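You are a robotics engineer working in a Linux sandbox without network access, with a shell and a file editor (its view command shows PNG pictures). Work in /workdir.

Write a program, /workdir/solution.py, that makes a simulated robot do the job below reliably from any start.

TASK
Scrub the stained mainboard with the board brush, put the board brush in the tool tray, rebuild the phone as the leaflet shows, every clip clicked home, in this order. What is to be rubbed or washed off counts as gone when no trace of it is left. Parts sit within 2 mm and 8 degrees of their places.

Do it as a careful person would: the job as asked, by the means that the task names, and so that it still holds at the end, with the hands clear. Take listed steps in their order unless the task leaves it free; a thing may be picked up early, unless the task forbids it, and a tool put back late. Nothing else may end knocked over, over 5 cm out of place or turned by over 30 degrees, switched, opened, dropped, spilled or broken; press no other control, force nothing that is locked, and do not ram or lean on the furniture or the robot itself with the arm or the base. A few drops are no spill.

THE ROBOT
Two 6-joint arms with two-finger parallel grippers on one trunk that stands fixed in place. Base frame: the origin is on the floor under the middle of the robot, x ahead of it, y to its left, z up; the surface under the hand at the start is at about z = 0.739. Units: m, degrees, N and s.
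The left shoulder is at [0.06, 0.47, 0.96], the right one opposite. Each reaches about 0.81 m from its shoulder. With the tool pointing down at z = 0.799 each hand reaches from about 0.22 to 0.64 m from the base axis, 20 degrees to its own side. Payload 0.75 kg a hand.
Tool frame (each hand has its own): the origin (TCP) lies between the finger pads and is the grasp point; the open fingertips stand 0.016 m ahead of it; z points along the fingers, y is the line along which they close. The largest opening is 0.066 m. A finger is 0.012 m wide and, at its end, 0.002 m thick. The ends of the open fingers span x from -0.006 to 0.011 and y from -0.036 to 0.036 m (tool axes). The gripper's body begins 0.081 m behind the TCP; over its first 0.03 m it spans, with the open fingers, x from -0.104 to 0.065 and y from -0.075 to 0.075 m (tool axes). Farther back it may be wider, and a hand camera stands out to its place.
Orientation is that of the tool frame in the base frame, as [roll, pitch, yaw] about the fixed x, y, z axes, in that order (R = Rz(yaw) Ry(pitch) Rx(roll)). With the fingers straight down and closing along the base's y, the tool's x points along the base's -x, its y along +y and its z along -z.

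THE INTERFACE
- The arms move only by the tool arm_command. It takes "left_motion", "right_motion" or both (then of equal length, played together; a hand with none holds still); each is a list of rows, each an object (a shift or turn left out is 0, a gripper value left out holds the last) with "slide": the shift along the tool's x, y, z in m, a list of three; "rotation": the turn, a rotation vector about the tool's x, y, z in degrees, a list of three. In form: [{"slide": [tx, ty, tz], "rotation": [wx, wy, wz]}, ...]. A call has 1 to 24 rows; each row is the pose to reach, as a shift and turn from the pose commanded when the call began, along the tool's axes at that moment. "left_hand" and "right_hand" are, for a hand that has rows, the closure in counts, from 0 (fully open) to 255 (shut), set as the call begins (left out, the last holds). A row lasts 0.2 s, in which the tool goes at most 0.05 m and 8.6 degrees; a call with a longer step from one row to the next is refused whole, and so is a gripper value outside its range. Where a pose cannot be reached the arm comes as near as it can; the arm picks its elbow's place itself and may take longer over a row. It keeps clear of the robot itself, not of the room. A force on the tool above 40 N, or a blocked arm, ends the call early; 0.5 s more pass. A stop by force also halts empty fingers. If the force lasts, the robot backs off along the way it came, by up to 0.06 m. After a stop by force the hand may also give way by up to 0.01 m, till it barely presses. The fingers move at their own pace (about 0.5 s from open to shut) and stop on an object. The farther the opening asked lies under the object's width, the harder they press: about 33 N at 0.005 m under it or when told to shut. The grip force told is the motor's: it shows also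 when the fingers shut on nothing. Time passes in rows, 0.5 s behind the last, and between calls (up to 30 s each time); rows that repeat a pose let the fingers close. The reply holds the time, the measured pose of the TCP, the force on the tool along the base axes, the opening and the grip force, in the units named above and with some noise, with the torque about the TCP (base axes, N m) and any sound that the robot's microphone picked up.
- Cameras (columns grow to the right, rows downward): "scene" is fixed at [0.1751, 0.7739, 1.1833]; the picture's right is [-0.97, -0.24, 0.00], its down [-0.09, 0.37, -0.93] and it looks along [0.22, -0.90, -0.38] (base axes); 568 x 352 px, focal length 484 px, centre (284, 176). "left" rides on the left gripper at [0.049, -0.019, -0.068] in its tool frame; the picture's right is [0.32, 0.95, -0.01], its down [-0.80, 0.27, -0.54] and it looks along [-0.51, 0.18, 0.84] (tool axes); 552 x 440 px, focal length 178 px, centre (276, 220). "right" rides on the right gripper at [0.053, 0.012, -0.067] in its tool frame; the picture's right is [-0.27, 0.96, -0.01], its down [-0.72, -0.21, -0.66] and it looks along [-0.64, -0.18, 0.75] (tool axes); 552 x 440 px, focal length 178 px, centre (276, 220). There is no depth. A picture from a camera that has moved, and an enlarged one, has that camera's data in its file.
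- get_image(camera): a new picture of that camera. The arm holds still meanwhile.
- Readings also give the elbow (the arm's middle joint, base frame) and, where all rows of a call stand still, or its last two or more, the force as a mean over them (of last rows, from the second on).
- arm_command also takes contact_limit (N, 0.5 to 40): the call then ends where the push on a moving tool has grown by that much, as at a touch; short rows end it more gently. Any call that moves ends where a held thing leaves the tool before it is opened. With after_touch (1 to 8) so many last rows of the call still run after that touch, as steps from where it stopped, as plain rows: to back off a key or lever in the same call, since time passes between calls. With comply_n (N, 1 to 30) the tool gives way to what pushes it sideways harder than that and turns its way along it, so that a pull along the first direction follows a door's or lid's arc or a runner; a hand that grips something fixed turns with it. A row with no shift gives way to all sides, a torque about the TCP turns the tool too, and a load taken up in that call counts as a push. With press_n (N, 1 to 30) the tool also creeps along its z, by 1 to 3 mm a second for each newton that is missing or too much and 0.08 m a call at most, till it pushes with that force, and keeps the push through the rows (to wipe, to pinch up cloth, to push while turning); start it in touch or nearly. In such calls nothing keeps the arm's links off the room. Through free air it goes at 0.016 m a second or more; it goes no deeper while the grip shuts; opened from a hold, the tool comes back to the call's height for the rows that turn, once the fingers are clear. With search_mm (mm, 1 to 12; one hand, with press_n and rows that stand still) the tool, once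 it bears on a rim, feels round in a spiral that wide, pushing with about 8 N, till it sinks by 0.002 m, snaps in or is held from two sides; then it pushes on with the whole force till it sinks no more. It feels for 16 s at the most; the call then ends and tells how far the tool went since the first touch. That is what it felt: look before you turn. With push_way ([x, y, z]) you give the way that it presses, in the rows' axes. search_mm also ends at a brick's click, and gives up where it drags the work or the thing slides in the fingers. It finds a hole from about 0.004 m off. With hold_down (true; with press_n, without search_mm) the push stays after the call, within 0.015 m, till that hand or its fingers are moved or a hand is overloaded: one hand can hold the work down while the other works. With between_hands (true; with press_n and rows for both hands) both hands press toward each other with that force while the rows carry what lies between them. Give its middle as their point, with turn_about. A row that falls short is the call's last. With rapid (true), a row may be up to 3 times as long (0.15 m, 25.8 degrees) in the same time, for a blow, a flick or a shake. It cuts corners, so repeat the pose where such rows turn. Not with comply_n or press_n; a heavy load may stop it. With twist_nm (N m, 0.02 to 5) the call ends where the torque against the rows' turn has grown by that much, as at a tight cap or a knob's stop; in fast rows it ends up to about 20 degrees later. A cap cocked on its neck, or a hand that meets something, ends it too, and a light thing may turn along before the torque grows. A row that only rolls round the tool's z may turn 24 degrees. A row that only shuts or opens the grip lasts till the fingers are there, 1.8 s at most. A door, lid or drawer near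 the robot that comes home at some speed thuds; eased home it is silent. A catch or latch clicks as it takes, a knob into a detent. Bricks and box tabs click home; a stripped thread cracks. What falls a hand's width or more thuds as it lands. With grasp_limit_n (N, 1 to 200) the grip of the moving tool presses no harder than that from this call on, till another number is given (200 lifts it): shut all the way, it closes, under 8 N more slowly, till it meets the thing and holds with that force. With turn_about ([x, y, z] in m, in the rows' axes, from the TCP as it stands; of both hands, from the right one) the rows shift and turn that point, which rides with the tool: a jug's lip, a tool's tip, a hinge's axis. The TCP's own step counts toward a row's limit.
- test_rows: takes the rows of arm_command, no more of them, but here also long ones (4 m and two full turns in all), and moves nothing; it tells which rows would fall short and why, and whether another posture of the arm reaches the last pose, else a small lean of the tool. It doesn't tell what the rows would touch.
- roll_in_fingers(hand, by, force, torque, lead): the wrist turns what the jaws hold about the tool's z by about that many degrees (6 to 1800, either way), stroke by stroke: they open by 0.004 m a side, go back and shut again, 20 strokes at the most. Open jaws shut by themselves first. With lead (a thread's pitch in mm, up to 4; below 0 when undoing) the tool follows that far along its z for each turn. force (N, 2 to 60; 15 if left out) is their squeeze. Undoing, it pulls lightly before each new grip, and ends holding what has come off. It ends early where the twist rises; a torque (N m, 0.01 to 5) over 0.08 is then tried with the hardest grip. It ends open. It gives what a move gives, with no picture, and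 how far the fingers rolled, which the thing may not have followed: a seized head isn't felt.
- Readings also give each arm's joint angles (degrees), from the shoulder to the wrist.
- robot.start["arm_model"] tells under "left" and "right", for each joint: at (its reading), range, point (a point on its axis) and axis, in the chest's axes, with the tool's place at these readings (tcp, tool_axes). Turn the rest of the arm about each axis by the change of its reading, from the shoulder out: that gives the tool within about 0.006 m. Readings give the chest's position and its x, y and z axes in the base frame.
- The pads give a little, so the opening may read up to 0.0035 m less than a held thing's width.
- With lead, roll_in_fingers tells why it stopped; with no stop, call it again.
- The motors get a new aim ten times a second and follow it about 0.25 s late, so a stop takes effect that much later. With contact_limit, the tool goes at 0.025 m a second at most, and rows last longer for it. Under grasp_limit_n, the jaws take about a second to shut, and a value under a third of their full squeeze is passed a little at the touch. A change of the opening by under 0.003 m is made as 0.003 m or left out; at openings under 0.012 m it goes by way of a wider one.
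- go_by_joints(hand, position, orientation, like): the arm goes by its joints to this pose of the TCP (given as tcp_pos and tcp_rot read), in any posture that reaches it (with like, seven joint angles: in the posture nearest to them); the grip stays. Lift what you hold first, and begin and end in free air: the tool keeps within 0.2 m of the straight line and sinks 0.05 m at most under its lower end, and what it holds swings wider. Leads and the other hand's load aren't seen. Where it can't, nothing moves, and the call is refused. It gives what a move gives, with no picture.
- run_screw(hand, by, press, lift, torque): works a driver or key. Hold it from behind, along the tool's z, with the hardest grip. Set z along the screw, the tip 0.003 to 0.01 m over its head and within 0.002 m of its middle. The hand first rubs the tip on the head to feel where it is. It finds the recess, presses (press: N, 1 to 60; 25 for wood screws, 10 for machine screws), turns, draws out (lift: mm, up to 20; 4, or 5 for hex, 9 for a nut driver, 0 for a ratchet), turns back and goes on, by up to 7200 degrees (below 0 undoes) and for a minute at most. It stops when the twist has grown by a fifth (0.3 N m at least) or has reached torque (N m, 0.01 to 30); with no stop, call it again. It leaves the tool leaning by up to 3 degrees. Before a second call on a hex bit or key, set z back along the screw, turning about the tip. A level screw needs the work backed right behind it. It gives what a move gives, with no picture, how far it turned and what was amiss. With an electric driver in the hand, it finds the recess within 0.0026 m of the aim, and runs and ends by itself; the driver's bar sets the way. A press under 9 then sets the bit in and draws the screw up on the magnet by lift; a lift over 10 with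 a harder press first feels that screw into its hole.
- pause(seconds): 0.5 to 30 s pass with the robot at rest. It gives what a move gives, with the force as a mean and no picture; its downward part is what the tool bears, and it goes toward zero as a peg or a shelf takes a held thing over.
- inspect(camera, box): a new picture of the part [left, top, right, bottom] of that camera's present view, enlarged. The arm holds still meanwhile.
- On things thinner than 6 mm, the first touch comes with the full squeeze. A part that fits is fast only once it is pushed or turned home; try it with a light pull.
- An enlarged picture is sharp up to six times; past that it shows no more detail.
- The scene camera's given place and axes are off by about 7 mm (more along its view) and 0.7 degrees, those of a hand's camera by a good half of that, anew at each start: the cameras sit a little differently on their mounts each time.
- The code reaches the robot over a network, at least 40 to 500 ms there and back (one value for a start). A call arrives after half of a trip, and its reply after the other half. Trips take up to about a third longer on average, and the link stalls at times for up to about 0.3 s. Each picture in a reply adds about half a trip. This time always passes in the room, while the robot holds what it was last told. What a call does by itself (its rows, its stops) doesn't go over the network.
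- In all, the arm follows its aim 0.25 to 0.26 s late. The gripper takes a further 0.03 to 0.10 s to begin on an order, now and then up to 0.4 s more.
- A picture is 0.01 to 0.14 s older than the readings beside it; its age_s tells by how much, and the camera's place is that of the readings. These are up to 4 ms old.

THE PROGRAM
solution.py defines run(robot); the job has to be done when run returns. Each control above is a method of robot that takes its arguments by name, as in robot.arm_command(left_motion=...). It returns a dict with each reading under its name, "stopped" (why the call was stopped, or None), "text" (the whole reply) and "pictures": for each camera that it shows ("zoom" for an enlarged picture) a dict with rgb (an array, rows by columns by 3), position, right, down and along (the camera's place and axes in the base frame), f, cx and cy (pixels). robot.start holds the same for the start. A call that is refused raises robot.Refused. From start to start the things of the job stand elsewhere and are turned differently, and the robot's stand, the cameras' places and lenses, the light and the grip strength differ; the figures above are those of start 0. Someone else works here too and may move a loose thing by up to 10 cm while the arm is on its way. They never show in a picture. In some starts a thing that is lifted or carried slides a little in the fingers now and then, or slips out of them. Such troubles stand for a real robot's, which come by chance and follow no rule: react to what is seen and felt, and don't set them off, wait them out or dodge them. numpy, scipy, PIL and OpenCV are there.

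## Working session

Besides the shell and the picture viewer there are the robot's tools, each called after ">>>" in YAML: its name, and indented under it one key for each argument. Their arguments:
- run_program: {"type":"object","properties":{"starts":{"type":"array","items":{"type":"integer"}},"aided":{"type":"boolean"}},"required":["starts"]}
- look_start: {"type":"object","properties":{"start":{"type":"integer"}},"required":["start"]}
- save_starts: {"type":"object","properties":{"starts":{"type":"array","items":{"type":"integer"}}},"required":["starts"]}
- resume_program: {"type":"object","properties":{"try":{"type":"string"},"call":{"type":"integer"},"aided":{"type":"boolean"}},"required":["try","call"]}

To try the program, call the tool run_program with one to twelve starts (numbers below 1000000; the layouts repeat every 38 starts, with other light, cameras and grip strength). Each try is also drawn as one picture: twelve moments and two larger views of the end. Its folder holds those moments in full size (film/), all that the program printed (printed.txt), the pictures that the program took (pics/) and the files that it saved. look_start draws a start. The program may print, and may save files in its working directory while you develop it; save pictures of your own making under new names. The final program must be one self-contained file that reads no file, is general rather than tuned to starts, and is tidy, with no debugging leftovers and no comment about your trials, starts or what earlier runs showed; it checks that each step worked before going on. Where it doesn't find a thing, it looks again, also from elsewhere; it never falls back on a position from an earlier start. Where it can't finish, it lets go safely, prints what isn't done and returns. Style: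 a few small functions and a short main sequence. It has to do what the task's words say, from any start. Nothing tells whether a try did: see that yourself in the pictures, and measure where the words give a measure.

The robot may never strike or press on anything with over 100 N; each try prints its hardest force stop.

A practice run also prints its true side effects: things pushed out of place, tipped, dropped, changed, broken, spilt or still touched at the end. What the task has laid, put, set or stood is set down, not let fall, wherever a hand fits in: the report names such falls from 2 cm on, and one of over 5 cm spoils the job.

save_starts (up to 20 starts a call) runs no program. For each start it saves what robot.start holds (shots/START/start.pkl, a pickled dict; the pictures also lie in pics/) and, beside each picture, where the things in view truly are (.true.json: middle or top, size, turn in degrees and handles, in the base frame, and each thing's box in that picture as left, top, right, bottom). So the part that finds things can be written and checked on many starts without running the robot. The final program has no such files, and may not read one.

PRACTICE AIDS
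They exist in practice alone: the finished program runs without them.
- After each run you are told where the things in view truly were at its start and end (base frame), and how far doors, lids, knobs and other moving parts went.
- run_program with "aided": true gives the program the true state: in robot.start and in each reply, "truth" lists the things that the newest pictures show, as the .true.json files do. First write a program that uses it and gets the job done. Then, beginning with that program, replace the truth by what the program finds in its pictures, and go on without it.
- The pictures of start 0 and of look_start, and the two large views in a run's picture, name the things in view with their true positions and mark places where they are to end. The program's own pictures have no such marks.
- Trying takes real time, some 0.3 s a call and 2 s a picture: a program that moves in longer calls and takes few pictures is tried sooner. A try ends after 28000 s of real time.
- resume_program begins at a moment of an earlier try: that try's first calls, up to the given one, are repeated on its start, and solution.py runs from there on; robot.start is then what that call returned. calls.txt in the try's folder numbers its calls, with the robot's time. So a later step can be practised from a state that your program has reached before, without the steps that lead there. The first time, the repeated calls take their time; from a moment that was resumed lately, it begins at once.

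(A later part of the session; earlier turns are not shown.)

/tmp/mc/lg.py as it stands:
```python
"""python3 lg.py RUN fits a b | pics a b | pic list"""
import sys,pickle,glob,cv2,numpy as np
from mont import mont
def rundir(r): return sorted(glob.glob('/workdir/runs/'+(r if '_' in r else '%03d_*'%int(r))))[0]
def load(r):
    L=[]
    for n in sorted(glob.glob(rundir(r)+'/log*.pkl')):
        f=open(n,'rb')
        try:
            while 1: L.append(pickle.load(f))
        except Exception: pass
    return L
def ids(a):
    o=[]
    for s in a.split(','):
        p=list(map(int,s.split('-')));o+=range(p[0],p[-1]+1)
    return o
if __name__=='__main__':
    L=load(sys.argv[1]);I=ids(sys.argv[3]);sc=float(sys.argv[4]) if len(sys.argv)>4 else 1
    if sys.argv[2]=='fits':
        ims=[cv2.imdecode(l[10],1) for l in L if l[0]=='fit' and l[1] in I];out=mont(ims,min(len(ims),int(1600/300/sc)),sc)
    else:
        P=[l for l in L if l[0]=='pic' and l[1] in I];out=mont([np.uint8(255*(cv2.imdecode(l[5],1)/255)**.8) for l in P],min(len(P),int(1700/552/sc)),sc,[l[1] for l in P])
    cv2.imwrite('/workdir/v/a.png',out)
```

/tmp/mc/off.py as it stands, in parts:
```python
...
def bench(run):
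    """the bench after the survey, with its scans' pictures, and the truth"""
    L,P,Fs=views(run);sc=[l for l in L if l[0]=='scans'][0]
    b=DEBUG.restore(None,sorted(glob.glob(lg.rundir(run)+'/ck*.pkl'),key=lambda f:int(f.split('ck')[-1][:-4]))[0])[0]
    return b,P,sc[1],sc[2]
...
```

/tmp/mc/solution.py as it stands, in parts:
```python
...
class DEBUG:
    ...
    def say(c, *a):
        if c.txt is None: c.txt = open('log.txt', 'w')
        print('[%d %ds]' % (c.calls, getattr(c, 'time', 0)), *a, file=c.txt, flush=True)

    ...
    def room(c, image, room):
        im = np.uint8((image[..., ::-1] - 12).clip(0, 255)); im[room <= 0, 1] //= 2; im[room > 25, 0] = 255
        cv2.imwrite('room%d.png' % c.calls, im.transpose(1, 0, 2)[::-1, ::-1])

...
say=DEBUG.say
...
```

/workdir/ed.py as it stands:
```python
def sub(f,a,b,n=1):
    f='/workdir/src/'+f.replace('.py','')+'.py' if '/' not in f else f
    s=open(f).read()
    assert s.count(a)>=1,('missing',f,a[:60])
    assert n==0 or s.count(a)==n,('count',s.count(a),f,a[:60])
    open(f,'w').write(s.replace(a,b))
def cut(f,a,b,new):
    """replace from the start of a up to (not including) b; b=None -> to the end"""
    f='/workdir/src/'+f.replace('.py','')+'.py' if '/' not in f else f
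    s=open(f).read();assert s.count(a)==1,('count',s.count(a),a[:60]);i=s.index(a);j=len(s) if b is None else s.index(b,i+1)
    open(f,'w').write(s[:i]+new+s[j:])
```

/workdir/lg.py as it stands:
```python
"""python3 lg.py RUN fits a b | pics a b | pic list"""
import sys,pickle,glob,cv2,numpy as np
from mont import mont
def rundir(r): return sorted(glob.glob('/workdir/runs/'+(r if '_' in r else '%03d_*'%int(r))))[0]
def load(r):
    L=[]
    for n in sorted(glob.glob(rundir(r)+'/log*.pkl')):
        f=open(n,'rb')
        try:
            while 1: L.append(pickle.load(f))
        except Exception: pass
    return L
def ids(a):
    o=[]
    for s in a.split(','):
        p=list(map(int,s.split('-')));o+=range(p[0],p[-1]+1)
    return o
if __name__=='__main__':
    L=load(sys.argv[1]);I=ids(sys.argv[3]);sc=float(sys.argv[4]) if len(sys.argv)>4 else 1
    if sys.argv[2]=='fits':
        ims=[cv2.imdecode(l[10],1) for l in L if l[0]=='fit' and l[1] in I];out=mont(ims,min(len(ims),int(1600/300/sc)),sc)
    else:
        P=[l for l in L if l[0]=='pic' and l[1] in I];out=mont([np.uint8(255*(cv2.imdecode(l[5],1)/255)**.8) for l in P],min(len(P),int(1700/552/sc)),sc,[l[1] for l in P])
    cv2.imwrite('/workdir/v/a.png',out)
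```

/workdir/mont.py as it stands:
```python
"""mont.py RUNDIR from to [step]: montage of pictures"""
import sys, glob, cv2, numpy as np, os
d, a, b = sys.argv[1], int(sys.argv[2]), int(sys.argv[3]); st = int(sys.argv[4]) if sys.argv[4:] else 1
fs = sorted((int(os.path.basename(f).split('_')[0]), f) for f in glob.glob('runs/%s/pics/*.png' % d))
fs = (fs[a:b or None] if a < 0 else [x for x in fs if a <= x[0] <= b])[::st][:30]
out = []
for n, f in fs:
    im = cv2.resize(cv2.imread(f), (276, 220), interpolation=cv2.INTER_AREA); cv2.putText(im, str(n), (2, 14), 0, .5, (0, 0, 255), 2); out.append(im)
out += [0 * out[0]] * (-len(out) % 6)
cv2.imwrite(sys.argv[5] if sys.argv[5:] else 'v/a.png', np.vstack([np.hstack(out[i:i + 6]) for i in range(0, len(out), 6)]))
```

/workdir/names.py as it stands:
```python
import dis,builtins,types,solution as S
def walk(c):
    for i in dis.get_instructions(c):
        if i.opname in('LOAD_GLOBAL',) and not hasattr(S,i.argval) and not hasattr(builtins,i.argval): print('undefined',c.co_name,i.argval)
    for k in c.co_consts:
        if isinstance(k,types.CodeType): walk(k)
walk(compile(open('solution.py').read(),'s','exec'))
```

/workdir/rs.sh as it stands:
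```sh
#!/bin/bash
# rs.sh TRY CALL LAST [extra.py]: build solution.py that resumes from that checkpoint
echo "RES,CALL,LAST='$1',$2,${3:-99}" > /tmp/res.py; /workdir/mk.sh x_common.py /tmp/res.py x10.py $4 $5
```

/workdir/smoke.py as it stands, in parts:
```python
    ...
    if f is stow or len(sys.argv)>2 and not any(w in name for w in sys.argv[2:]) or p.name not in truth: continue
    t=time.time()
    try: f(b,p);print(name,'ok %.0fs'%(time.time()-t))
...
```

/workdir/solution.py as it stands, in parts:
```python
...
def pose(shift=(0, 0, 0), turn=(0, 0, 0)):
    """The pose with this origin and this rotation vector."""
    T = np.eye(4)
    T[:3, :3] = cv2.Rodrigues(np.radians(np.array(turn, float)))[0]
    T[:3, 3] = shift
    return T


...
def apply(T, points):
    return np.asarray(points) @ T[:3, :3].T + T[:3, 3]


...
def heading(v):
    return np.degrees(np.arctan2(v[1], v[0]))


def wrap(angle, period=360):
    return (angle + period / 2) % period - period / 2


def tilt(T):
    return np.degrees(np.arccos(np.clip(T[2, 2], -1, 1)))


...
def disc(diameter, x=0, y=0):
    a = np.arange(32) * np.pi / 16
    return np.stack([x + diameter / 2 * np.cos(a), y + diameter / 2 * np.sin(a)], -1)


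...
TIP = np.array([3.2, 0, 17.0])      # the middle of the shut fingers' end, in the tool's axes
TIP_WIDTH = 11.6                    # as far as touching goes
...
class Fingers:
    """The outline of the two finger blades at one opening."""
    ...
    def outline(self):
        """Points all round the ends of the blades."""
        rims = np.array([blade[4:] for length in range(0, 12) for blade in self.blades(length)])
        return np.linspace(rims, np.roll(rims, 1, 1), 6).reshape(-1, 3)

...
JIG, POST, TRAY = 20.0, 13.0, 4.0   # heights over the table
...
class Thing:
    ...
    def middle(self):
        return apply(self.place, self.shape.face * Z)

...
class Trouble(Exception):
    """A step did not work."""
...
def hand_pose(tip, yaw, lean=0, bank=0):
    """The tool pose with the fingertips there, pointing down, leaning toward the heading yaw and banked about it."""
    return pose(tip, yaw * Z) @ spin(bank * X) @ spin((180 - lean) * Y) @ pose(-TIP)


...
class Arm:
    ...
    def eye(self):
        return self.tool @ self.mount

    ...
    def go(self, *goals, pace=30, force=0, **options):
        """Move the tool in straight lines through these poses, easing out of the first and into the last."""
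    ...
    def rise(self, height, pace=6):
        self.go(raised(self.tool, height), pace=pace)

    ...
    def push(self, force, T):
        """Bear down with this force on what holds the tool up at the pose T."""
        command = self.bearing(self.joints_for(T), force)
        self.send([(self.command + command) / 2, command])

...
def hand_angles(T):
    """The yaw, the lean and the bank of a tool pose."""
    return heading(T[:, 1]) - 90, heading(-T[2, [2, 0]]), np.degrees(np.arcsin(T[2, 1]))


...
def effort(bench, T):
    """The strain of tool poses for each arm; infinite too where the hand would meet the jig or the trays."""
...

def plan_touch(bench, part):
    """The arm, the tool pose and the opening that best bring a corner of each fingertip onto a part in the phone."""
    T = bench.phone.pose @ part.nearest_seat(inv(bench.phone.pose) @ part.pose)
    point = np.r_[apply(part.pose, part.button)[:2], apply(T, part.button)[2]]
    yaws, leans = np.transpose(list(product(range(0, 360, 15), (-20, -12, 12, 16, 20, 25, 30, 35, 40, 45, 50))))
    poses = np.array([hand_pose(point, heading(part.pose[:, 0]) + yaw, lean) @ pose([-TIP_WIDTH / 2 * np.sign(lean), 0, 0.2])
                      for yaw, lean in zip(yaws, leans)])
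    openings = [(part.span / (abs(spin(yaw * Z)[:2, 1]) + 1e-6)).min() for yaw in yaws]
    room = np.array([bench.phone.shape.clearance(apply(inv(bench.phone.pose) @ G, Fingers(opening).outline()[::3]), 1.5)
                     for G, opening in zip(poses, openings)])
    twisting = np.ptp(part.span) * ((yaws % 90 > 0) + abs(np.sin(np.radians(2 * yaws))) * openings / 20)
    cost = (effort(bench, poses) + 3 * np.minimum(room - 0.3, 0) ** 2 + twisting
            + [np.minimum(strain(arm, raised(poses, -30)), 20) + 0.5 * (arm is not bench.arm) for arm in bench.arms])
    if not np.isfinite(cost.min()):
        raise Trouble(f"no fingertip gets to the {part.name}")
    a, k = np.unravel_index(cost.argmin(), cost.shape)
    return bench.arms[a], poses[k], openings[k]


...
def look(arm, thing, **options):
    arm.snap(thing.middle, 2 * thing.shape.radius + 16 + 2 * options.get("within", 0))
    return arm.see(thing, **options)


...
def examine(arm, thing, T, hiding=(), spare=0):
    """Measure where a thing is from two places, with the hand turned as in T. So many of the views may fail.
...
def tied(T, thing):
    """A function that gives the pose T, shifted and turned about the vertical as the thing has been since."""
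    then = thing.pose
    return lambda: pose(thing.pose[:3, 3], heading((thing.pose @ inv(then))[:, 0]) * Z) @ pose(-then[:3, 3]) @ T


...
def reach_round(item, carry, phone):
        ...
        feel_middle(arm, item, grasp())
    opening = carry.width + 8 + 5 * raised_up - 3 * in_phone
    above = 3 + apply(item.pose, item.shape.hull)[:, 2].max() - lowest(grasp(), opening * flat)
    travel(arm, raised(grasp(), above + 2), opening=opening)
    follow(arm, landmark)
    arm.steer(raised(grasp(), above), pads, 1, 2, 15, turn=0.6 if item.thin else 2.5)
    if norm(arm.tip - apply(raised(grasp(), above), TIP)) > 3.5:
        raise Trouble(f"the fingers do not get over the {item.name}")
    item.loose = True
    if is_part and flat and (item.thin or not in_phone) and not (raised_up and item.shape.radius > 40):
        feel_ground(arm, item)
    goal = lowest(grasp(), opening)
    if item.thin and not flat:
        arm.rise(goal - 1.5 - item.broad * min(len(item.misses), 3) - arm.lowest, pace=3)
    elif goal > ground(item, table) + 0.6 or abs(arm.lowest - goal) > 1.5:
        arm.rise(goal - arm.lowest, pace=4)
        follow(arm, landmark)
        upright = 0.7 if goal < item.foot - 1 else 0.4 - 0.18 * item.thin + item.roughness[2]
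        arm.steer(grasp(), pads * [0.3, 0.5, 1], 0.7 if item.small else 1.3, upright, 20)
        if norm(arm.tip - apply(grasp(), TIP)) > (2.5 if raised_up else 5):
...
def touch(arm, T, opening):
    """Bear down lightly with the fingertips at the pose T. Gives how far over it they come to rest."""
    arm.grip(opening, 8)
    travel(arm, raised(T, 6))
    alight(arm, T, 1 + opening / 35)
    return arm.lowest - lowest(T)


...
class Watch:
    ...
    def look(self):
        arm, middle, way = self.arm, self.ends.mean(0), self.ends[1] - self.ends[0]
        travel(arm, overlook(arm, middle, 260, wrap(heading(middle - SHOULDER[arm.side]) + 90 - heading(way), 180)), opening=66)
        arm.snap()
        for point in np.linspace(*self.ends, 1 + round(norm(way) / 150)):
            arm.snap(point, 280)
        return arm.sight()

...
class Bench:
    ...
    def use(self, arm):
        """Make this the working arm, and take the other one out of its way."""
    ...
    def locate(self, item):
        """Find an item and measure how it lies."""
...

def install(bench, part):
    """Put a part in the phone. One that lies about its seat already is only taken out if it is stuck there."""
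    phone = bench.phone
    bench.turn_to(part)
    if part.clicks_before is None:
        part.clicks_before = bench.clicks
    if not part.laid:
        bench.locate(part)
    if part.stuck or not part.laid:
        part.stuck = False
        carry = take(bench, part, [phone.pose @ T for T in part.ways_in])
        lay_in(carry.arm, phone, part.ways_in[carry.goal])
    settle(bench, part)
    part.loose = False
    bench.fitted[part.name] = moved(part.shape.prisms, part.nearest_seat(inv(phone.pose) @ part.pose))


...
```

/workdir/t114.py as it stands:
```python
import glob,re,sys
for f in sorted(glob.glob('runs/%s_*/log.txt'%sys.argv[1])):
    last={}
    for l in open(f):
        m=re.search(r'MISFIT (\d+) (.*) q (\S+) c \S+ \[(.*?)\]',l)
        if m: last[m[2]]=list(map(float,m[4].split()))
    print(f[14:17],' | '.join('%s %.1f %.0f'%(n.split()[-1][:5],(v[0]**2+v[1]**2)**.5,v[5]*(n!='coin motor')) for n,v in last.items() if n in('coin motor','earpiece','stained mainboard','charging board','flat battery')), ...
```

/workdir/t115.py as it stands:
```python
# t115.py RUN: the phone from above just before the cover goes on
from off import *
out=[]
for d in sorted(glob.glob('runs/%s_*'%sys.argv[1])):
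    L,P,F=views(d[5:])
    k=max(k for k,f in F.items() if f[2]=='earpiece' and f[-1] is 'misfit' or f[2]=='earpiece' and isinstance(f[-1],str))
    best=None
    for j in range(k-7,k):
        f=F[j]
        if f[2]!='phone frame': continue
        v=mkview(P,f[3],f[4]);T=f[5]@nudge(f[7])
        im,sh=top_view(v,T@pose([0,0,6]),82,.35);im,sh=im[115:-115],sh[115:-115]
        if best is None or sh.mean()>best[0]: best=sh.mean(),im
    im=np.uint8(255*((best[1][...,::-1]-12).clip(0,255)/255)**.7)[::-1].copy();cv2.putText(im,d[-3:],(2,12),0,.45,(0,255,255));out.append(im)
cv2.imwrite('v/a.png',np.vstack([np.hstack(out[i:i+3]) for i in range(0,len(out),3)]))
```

View /workdir/v/b.png

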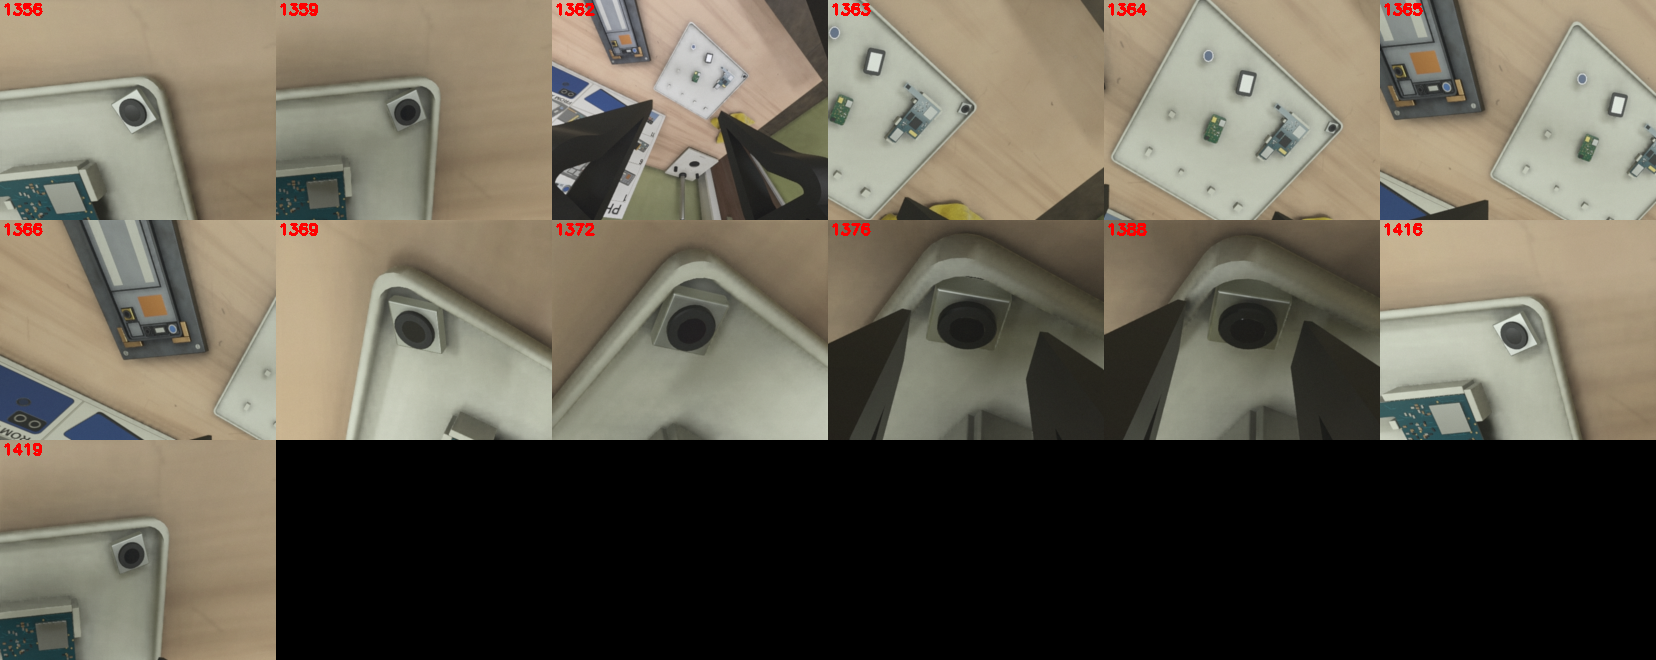

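```bash
cd /workdir && timeout 60 python3 mont.py 054_start599 2092 2296 1 v/a.png; timeout 60 python3 mont.py 054_start581 -60 0 2 v/b.png; ls runs/054_start599/pics | grep png | sort -n | sed 's/_.*//' | awk '$1>2090 && $1<2440' | tr '\n' ' '
```

```text
2092 2093 2094 2097 2100 2104 2111 2115 2118 2121 2122 2125 2126 2130 2131 2134 2135 2140 2141 2144 2145 2149 2150 2153 2154 2157 2158 2176 2177 2180 2181 2184 2185 2188 2191 2194 2197 2203 2206 2209 2212 2218 2221 2224 2227 2230 2233 2236 2239 2242 2243 2244 2245 2246 2250 2251 2252 2253 2256 2259 2263 2270 2273 2284 2287 2290 2291 2292 2293 2294 2297 2298 2299 2300 2304 2307 2311 2319 2321 2324 2327 2328 2331 2332 2336 2337 2349 2350 2353 2354 2357 2358 2361 2362 2365 2366 2385 2386 2390 2391 2394 2395 2401 2404 2410 2413 2419 2422 2428 2431 2434 2437 
```

View /workdir/v/a.png

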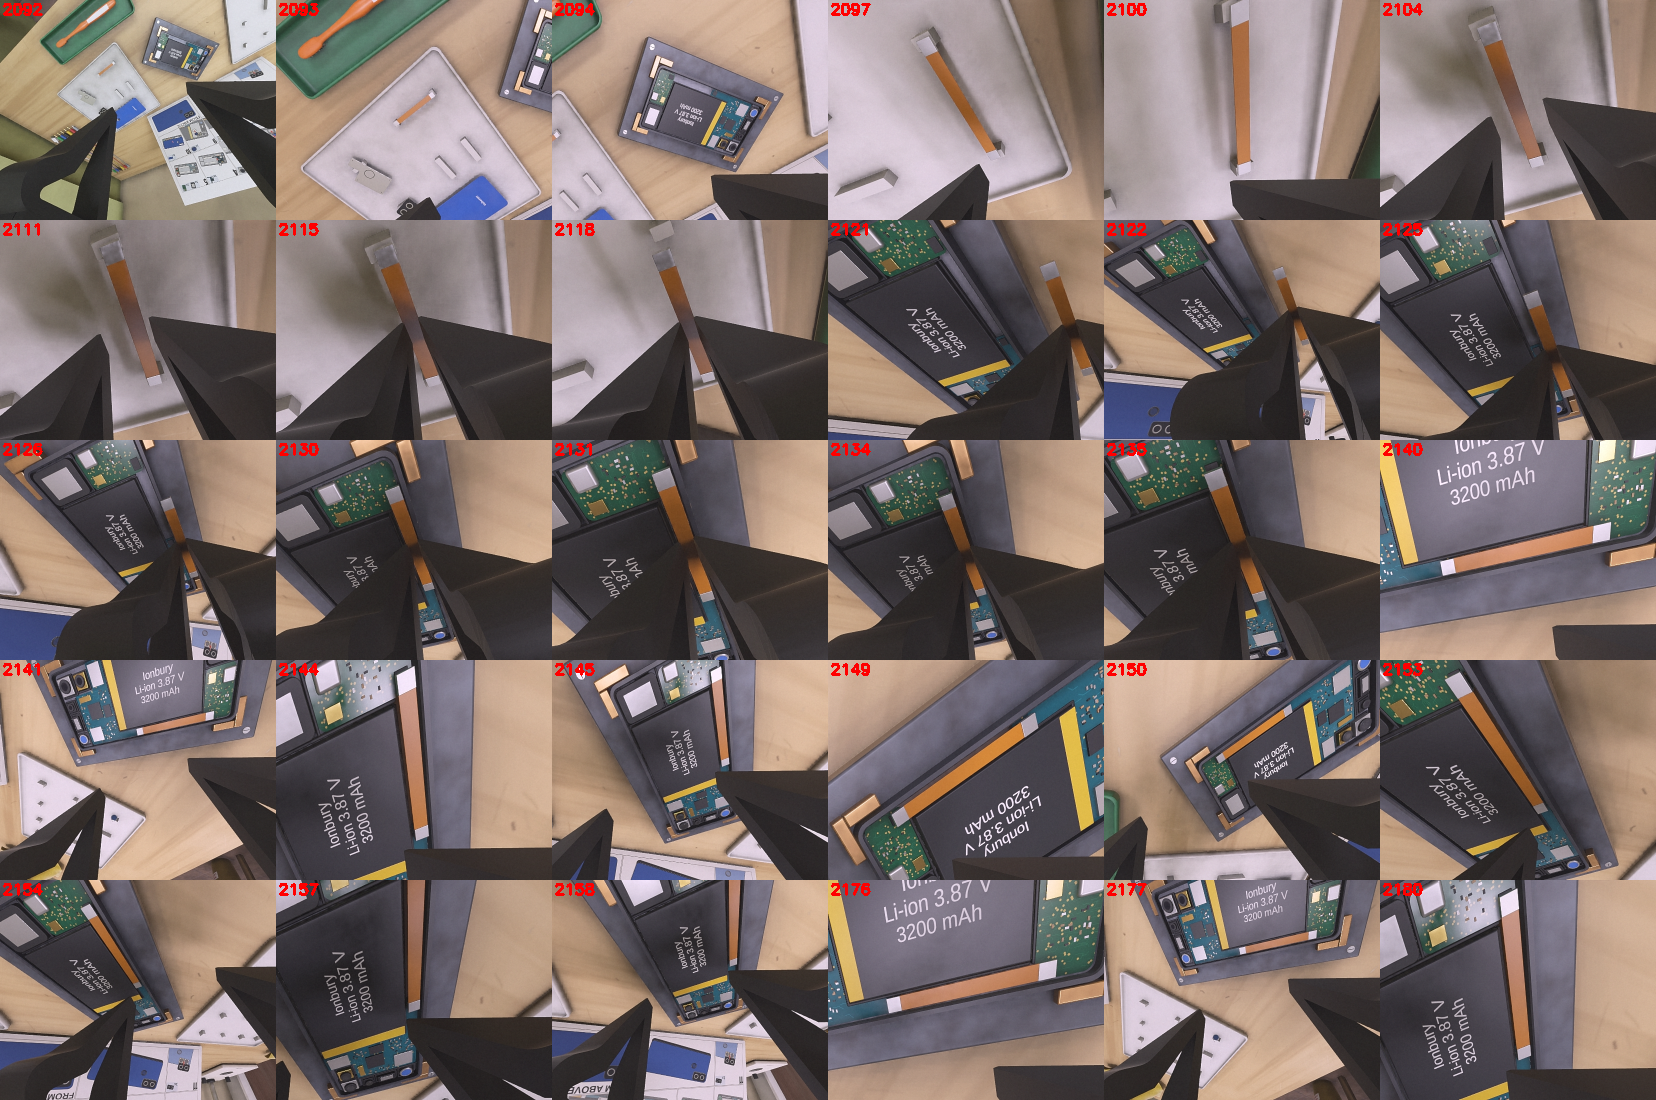

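View /workdir/v/b.png

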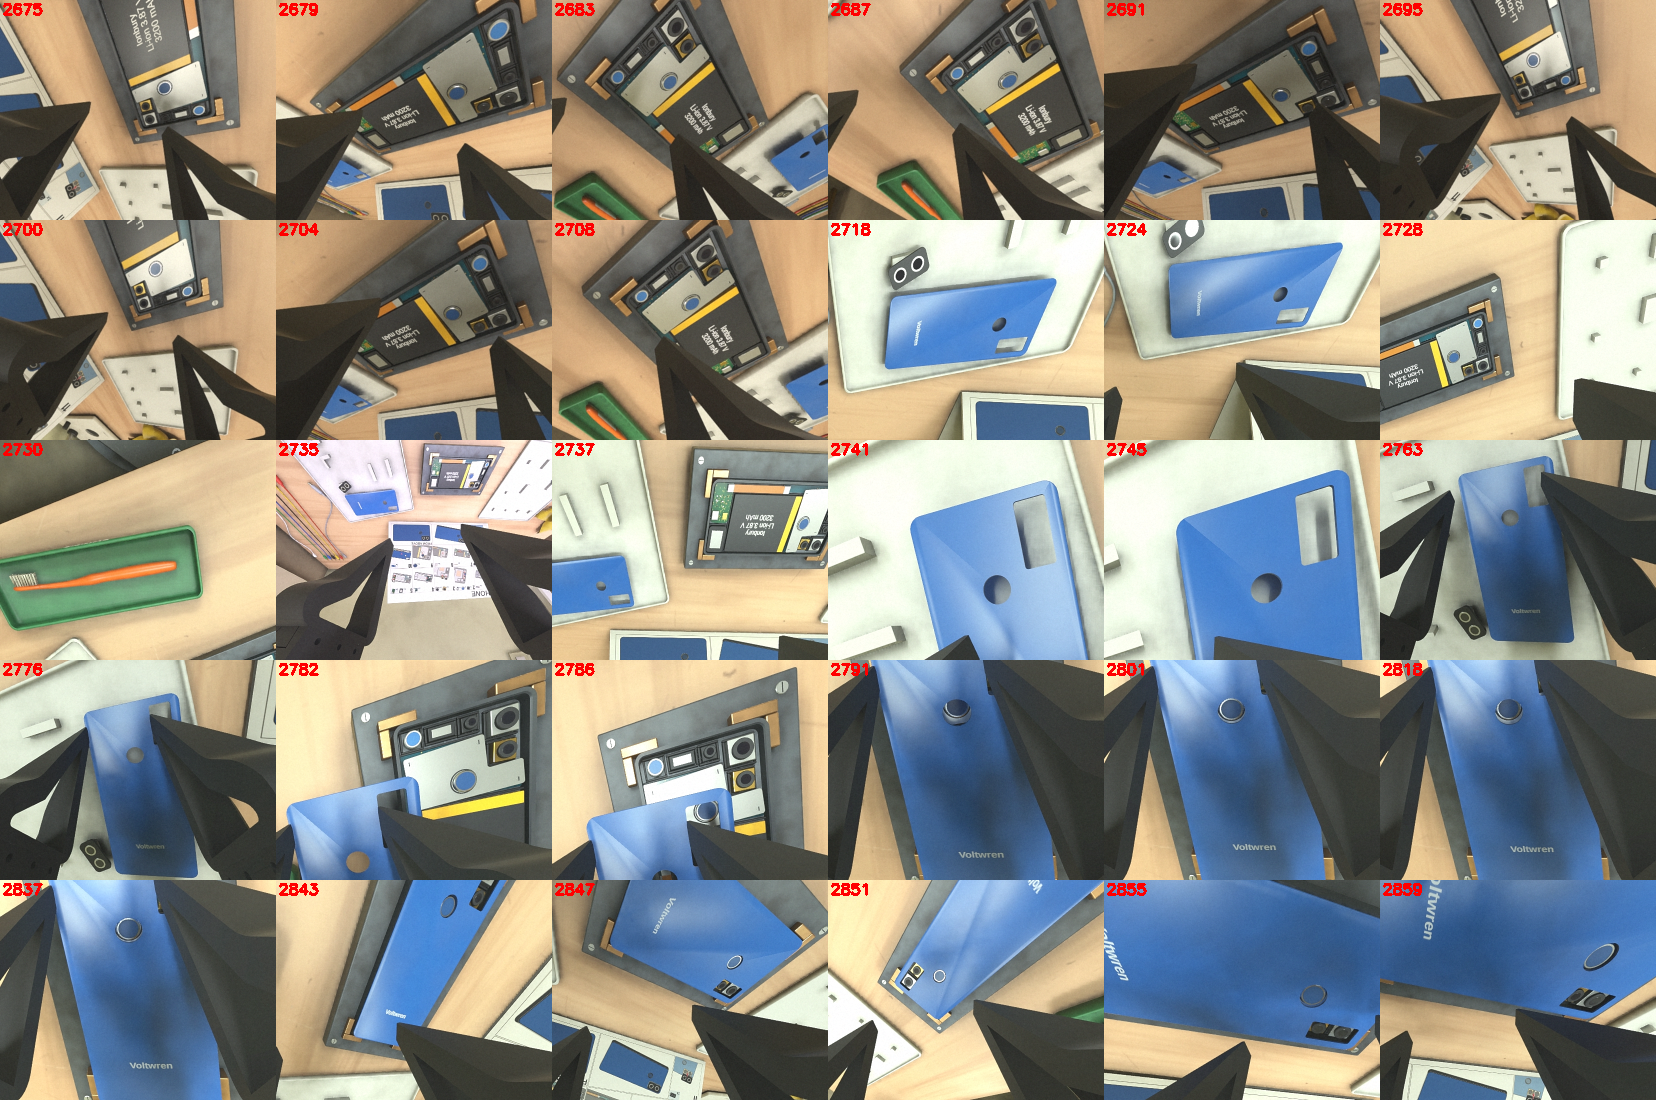

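```bash
cd /workdir && cat > t131.py <<'E'
import sys, glob, cv2, numpy as np, os, json
T={}
for f in glob.glob('shots/29/pics/*.true.json'):
    for t in json.load(open(f))['things']: T[t['name']]=t
for n in ('fingerprint sensor','wide camera','main camera','small parts tray','board brush','stained mainboard'): print(n,T.get(n,{}).get('centre'),T.get(n,{}).get('tilt'))
P=np.array(T['fingerprint sensor']['centre']);out=[]
fs = sorted((int(os.path.basename(f).split('_')[0]), f) for f in glob.glob('runs/054_start599/pics/*.json'))
for n,f in fs:
    c=json.load(open(f));d=P-c['position'];z=d@c['along']
    if z<.03: continue
    u,v=d@c['right']/z*c['f']+c['cx'],d@c['down']/z*c['f']+c['cy'];s=c['f']/z/1000
    if 10<u<542 and 10<v<430 and s>1: out.append((n,f,u,v,s))
print(len(out),[o[0] for o in out])
ims=[]
for n,f,u,v,s in [out[int(i)] for i in np.unique(np.linspace(0,len(out)-1,48).astype(int))]:
    k=2/s;im=cv2.warpAffine(cv2.imread(f[:-4]+'png'),np.array([[k,0,100-k*u],[0,k,90-k*v]]),(200,180));cv2.putText(im, str(n), (2, 14), 0, .5, (0, 0, 255), 2);ims.append(im)
ims += [0 * ims[0]] * (-len(ims) % 8)
cv2.imwrite('v/a.png', np.vstack([np.hstack(ims[i:i + 8]) for i in range(0, len(ims), 8)]))
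E
timeout 60 python3 t131.py
```

```text
fingerprint sensor [0.512, 0.094, 0.748] 0
wide camera [0.508, 0.076, 0.743] 123
main camera [0.49, 0.129, 0.741] 0
small parts tray [0.574, 0.176, 0.741] 0
board brush [0.339, 0.03, 0.742] 0
stained mainboard [0.527, 0.224, 0.748] 0
145 [7, 14, 96, 104, 105, 194, 195, 222, 225, 229, 233, 234, 235, 303, 340, 365, 370, 376, 380, 384, 389, 393, 396, 423, 426, 430, 433, 451, 452, 458, 459, 508, 509, 566, 622, 623, 630, 631, 632, 690, 691, 751, 795, 796, 802, 803, 804, 852, 853, 854, 930, 966, 969, 972, 975, 979, 980, 986, 987, 990, 994, 998, 1005, 1028, 1055, 1056, 1062, 1063, 1099, 1100, 1109, 1174, 1234, 1279, 1317, 1320, 1324, 1327, 1331, 1333, 1339, 1340, 1387, 1388, 1444, 1487, 1488, 1494, 1495, 1528, 1535, 1536, 1545, 1546, 1547, 1550, 1553, 1557, 1563, 1573, 1576, 1604, 1635, 1638, 1641, 1644, 1649, 1650, 1656, 1657, 1697, 1806, 1816, 1817, 1823, 1824, 1825, 1876, 1877, 1938, 2051, 2141, 2154, 2177, 2243, 2244, 2253, 2291, 2292, 2298, 2299, 2300, 2350, 2401, 2404, 2486, 2493, 2494, 2510, 2518, 2652, 2659, 2660, 2682, 2690]
```

View /workdir/v/a.png

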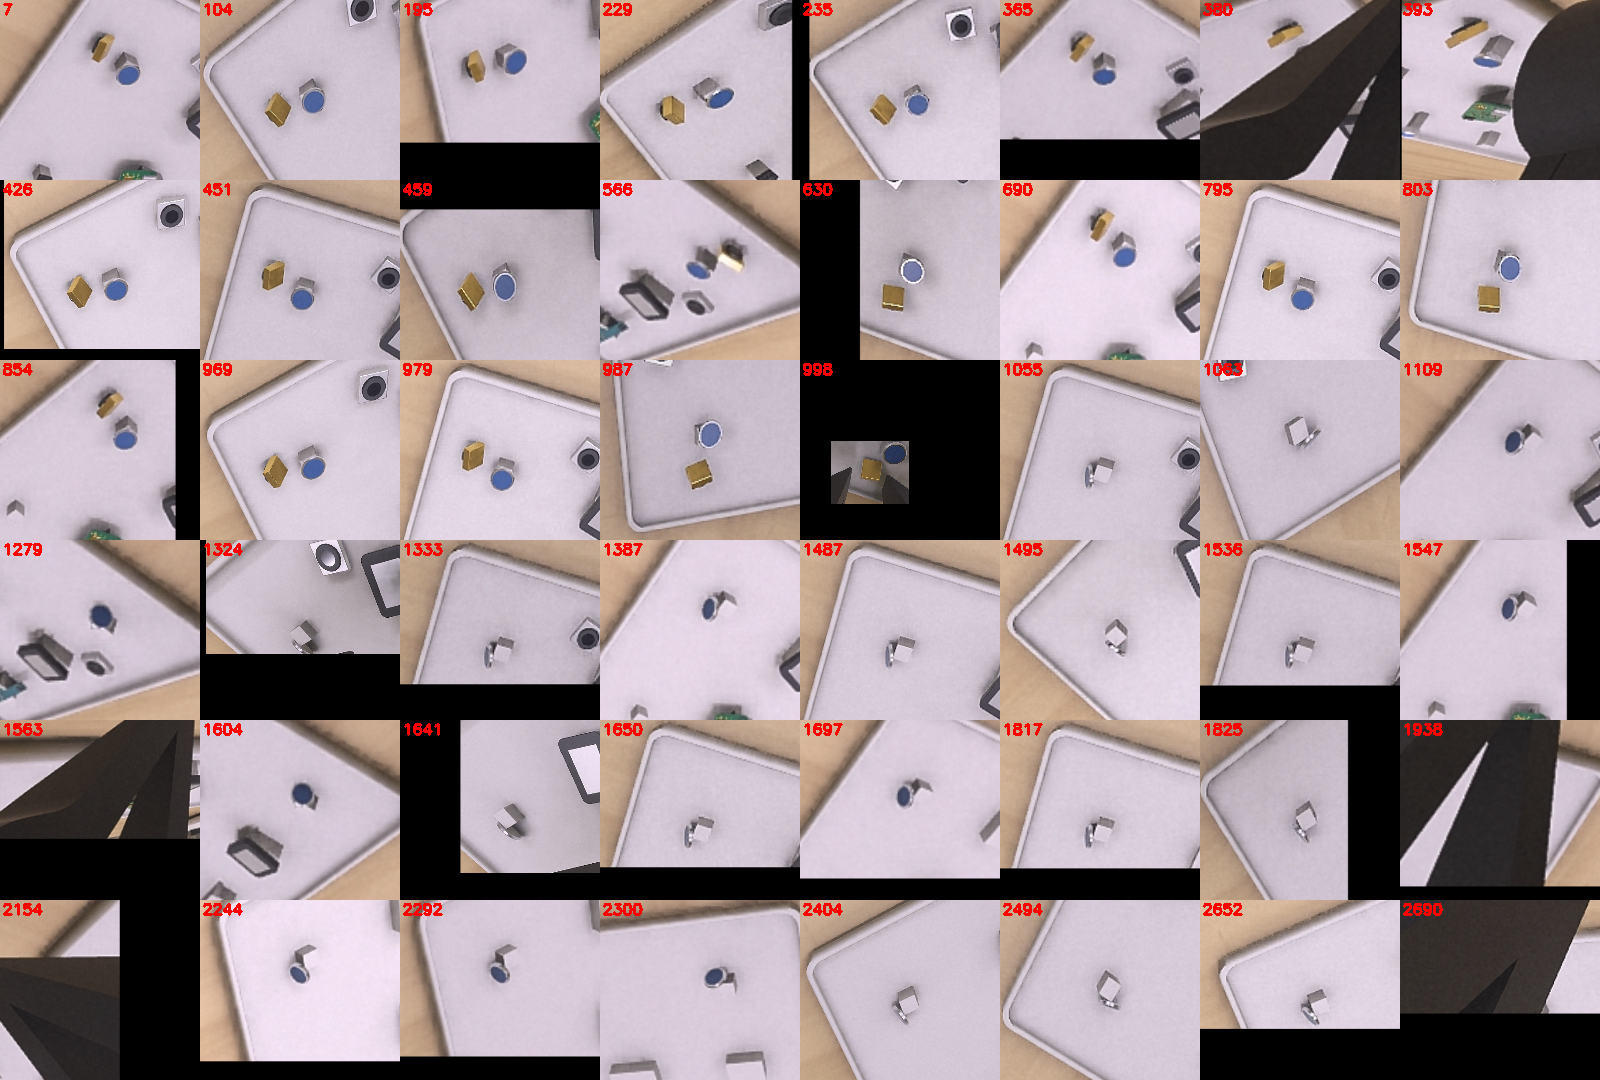

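```bash
cd /workdir && cp -r src src_054 && cp solution.py solution_054.py
cat > e59.py <<'E'
from ed import *
sub('f_plan', '''def plan_touch(bench, part):
''', '''def prods(point, turn=0):
    """Tool poses that bring a corner of the fingertips onto a point, and their yaws counted from this turn."""
    yaws, leans = np.transpose(list(product(range(0, 360, 15), (-20, -12, 12, 16, 20, 25, 30, 35, 40, 45, 50))))
    return np.array([hand_pose(point, turn + yaw, lean) @ pose([-TIP_WIDTH / 2 * np.sign(lean), 0, 0.2])
                     for yaw, lean in zip(yaws, leans)]), yaws


def plan_slide(bench, item):
    """The arm and the tool pose that best put a fingertip on a loose item, and the shift that gives it most room."""
    hull, fingers = item.shape.hull, Fingers(0).outline()[::7]
    poses, _ = prods(np.r_[item.middle[:2], apply(item.pose, hull)[:, 2].max() - 0.6])
    cost = effort(bench, poses) + [25 * item.clutter(apply(inv(item.pose) @ T, fingers)) for T in poses]
    a, k = np.unravel_index(cost.argmin(), cost.shape)
    item.misses.append(inv(item.pose) @ poses[k])
    if not np.isfinite(cost.min()):
        raise Trouble(f"no fingertip gets to the {item.name}")
    shift = min(np.c_[disc(30), np.zeros(32)], key=lambda way: item.clutter(np.vstack(np.linspace(hull, hull + 1.5 * way, 6))))
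    return bench.arms[a], poses[k], item.pose[:3, :3] @ shift * [1, 1, 0]


def plan_touch(bench, part):
''')
sub('f_plan', '''    yaws, leans = np.transpose(list(product(range(0, 360, 15), (-20, -12, 12, 16, 20, 25, 30, 35, 40, 45, 50))))
    poses = np.array([hand_pose(point, heading(part.pose[:, 0]) + yaw, lean) @ pose([-TIP_WIDTH / 2 * np.sign(lean), 0, 0.2])
                      for yaw, lean in zip(yaws, leans)])
''', '''    poses, yaws = prods(point, heading(part.pose[:, 0]))
''')
sub('i_job', '''def install(bench, part):
''', '''def slide_out(bench, item):
    """Put a fingertip on a small item that is hemmed in, and slide it into the open."""
    arm, T, shift = plan_slide(bench, item)
    DEBUG.say("SLIDE", arm.side, np.array(hand_angles(T)), shift)
    aim = tied(T, item)
    examine(bench.use(arm), item, T)
    touch(arm, aim(), 0)
    arm.push(3, arm.tool)
    DEBUG.say("SLIDE at", arm.tip - apply(aim(), TIP), arm.force)
    arm.go(pose(shift) @ arm.tool, pace=2, force=3)
    DEBUG.say("SLIDE to", arm.tip - apply(aim(), TIP), arm.force)
    arm.rise(12, pace=5)
    item.pose = pose(shift / 2) @ item.pose
    bench.locate(item)


def install(bench, part):
''')
sub('i_job', '''        bench.locate(part)
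    if part.stuck or not part.laid:
''', '''        bench.locate(part)
        lies_low = abs(wrap(tilt(part.pose), 180)) < 12 and part.foot < bench.belief.table + (POST + TRAY) / 2
        if part.chunky and lies_low and len(part.misses) % 3 == 2:
            slide_out(bench, part)
    if part.stuck or not part.laid:
''')
sub('h_bench', '''        item.loose = True
        for turn in (25, -25):
''', '''        item.loose = True
        yield passed[:1], 1.1, 20       # it may have been knocked over there
        for turn in (25, -25):
''')
E
python3 e59.py; cat mk.sh; cat x10.py | head -50; cat > x_slide.py <<'E'

all_steps = steps
def steps(bench):
    s = all_steps(bench); m = [x for x in s if x[0] == 'fitting the main camera']
    m[0][2].misses = [np.eye(4), np.eye(4)]
    return s[:1] + m
E
./rs.sh x 0; timeout 60 python3 names.py; sed 's/^    t=time.time()$/    t=time.time();p.misses=[np.eye(4)]*2/' smoke.py > smoke2.py; timeout 100 python3 -u smoke2.py 049_start442 main wide earp; grep SLIDE /tmp/log.txt
```

```text
#!/bin/bash
# usage: mk.sh experiment.py
cd /workdir; cat src/a_math.py src/b_shapes.py src/c_vision.py src/d_parts.py src/e_arm.py src/f_plan.py src/g_hand.py src/h_bench.py src/i_job.py src/z_debug.py "$@" > solution.py; python3 -c "import solution"

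import traceback,glob
def resumed(robot):
    """the checkpoint whose arms stand like the robot's now"""
    for f in sorted(glob.glob('/workdir/runs/%s/ck*.pkl'%RES)):
        if f.endswith('ck%d.pkl'%CALL): return DEBUG.restore(robot,f)
def refresh(b):
    new=phone_parts()
    for p,n in zip(b.parts,new):
        for k,v in n.__dict__.items():
            if k not in ('pose','hand','slot','clutter','misses'): setattr(p,k,v)
def main(robot):
    if robot.start['time_s']>1: b,k0=resumed(robot);refresh(b)
    else: b,k0=Bench(robot),0;b.get_bearings()
    todo=[s[1:] for s in steps(b)[1:]]
    for k,(f,p) in list(enumerate(todo))[k0:]:
        DEBUG.checkpoint((b,k),'%d %s cpu %d'%(k,p.name,time.process_time()))
        if k>LAST: return
        try: persist(b,f,p)
        except (Hopeless,*MISHAPS) as e: say("FAILED",p.name,e);recover(b)
    b.use(None);DEBUG.checkpoint((b,99),'end')
    for p in b.parts: say('END',p.name,*DEBUG.rel(p.name),'want',p.seats[0][:3,3])
def run(robot):
    try: main(DEBUG.wrap(robot))
    except Exception: say(traceback.format_exc()[-900:])
Traceback (most recent call last):
  File "/workdir/smoke2.py", line 3, in <module>
    from off import *
  File "/workdir/off.py", line 3, in <module>
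    import lg,sys
  File "/workdir/lg.py", line 3, in <module>
    from mont import mont
  File "/workdir/mont.py", line 3, in <module>
    d, a, b = sys.argv[1], int(sys.argv[2]), int(sys.argv[3]); st = int(sys.argv[4]) if sys.argv[4:] else 1
                           ~~~^^^^^^^^^^^^^
ValueError: invalid literal for int() with base 10: 'main'
```

```bash
cd /workdir && mv mont.py pm.py && grep -h "mont(" lg.py off.py t115.py t114.py | cut -c1-160 | head -5; cat > mont.py <<'E'
import cv2, numpy as np
def mont(ims, out='/workdir/v/a.png', cols=5, *a, **k):
    if isinstance(out, int): out, cols = (cols if isinstance(cols, str) else '/workdir/v/a.png'), out
    ims = [cv2.imread(i) if isinstance(i, str) else i for i in ims]
    ims = [cv2.resize(i, ims[0].shape[1::-1]) for i in ims]; ims += [0 * ims[0]] * (-len(ims) % cols)
    cv2.imwrite(out, np.vstack([np.hstack(ims[i:i + cols]) for i in range(0, len(ims), cols)]))
E
timeout 100 python3 -u smoke2.py 049_start442 "main cam" wide earp; grep SLIDE /tmp/log.txt; ./rs.sh x 0 99 x_slide.py; timeout 60 python3 names.py; tail -8 solution.py
```

```text
        ims=[cv2.imdecode(l[10],1) for l in L if l[0]=='fit' and l[1] in I];out=mont(ims,min(len(ims),int(1600/300/sc)),sc)
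        P=[l for l in L if l[0]=='pic' and l[1] in I];out=mont([np.uint8(255*(cv2.imdecode(l[5],1)/255)**.8) for l in P],min(len(P),int(1700/552/sc)),sc,[l[1] f
fitting the earpiece the earpiece is not at its seat 2s
fitting the wide camera the wide camera is not at its seat 2s
fitting the main camera the main camera is not at its seat 5s
checking the earpiece the earpiece is not at its seat 2s
[326 1s] SLIDE left [-60.  12.   0.] [-14.42  -4.15   0.  ]
[326 1s] SLIDE at [-1.7   3.14 -8.23] [0. 0. 0.]
[326 1s] SLIDE to [-18.44   2.32 -13.55] [0. 0. 0.]
[326 1s] SLIDE left [-15. -12.   0.] [ 3.62 14.56  0.  ]
[326 1s] SLIDE at [-2.64  0.86 -4.9 ] [0. 0. 0.]
[326 1s] SLIDE to [ 1.04 14.95 -5.29] [0. 0. 0.]
    try: main(DEBUG.wrap(robot))
    except Exception: say(traceback.format_exc()[-900:])

all_steps = steps
def steps(bench):
    s = all_steps(bench); m = [x for x in s if x[0] == 'fitting the main camera']
    m[0][2].misses = [np.eye(4), np.eye(4)]
    return s[:1] + m
```

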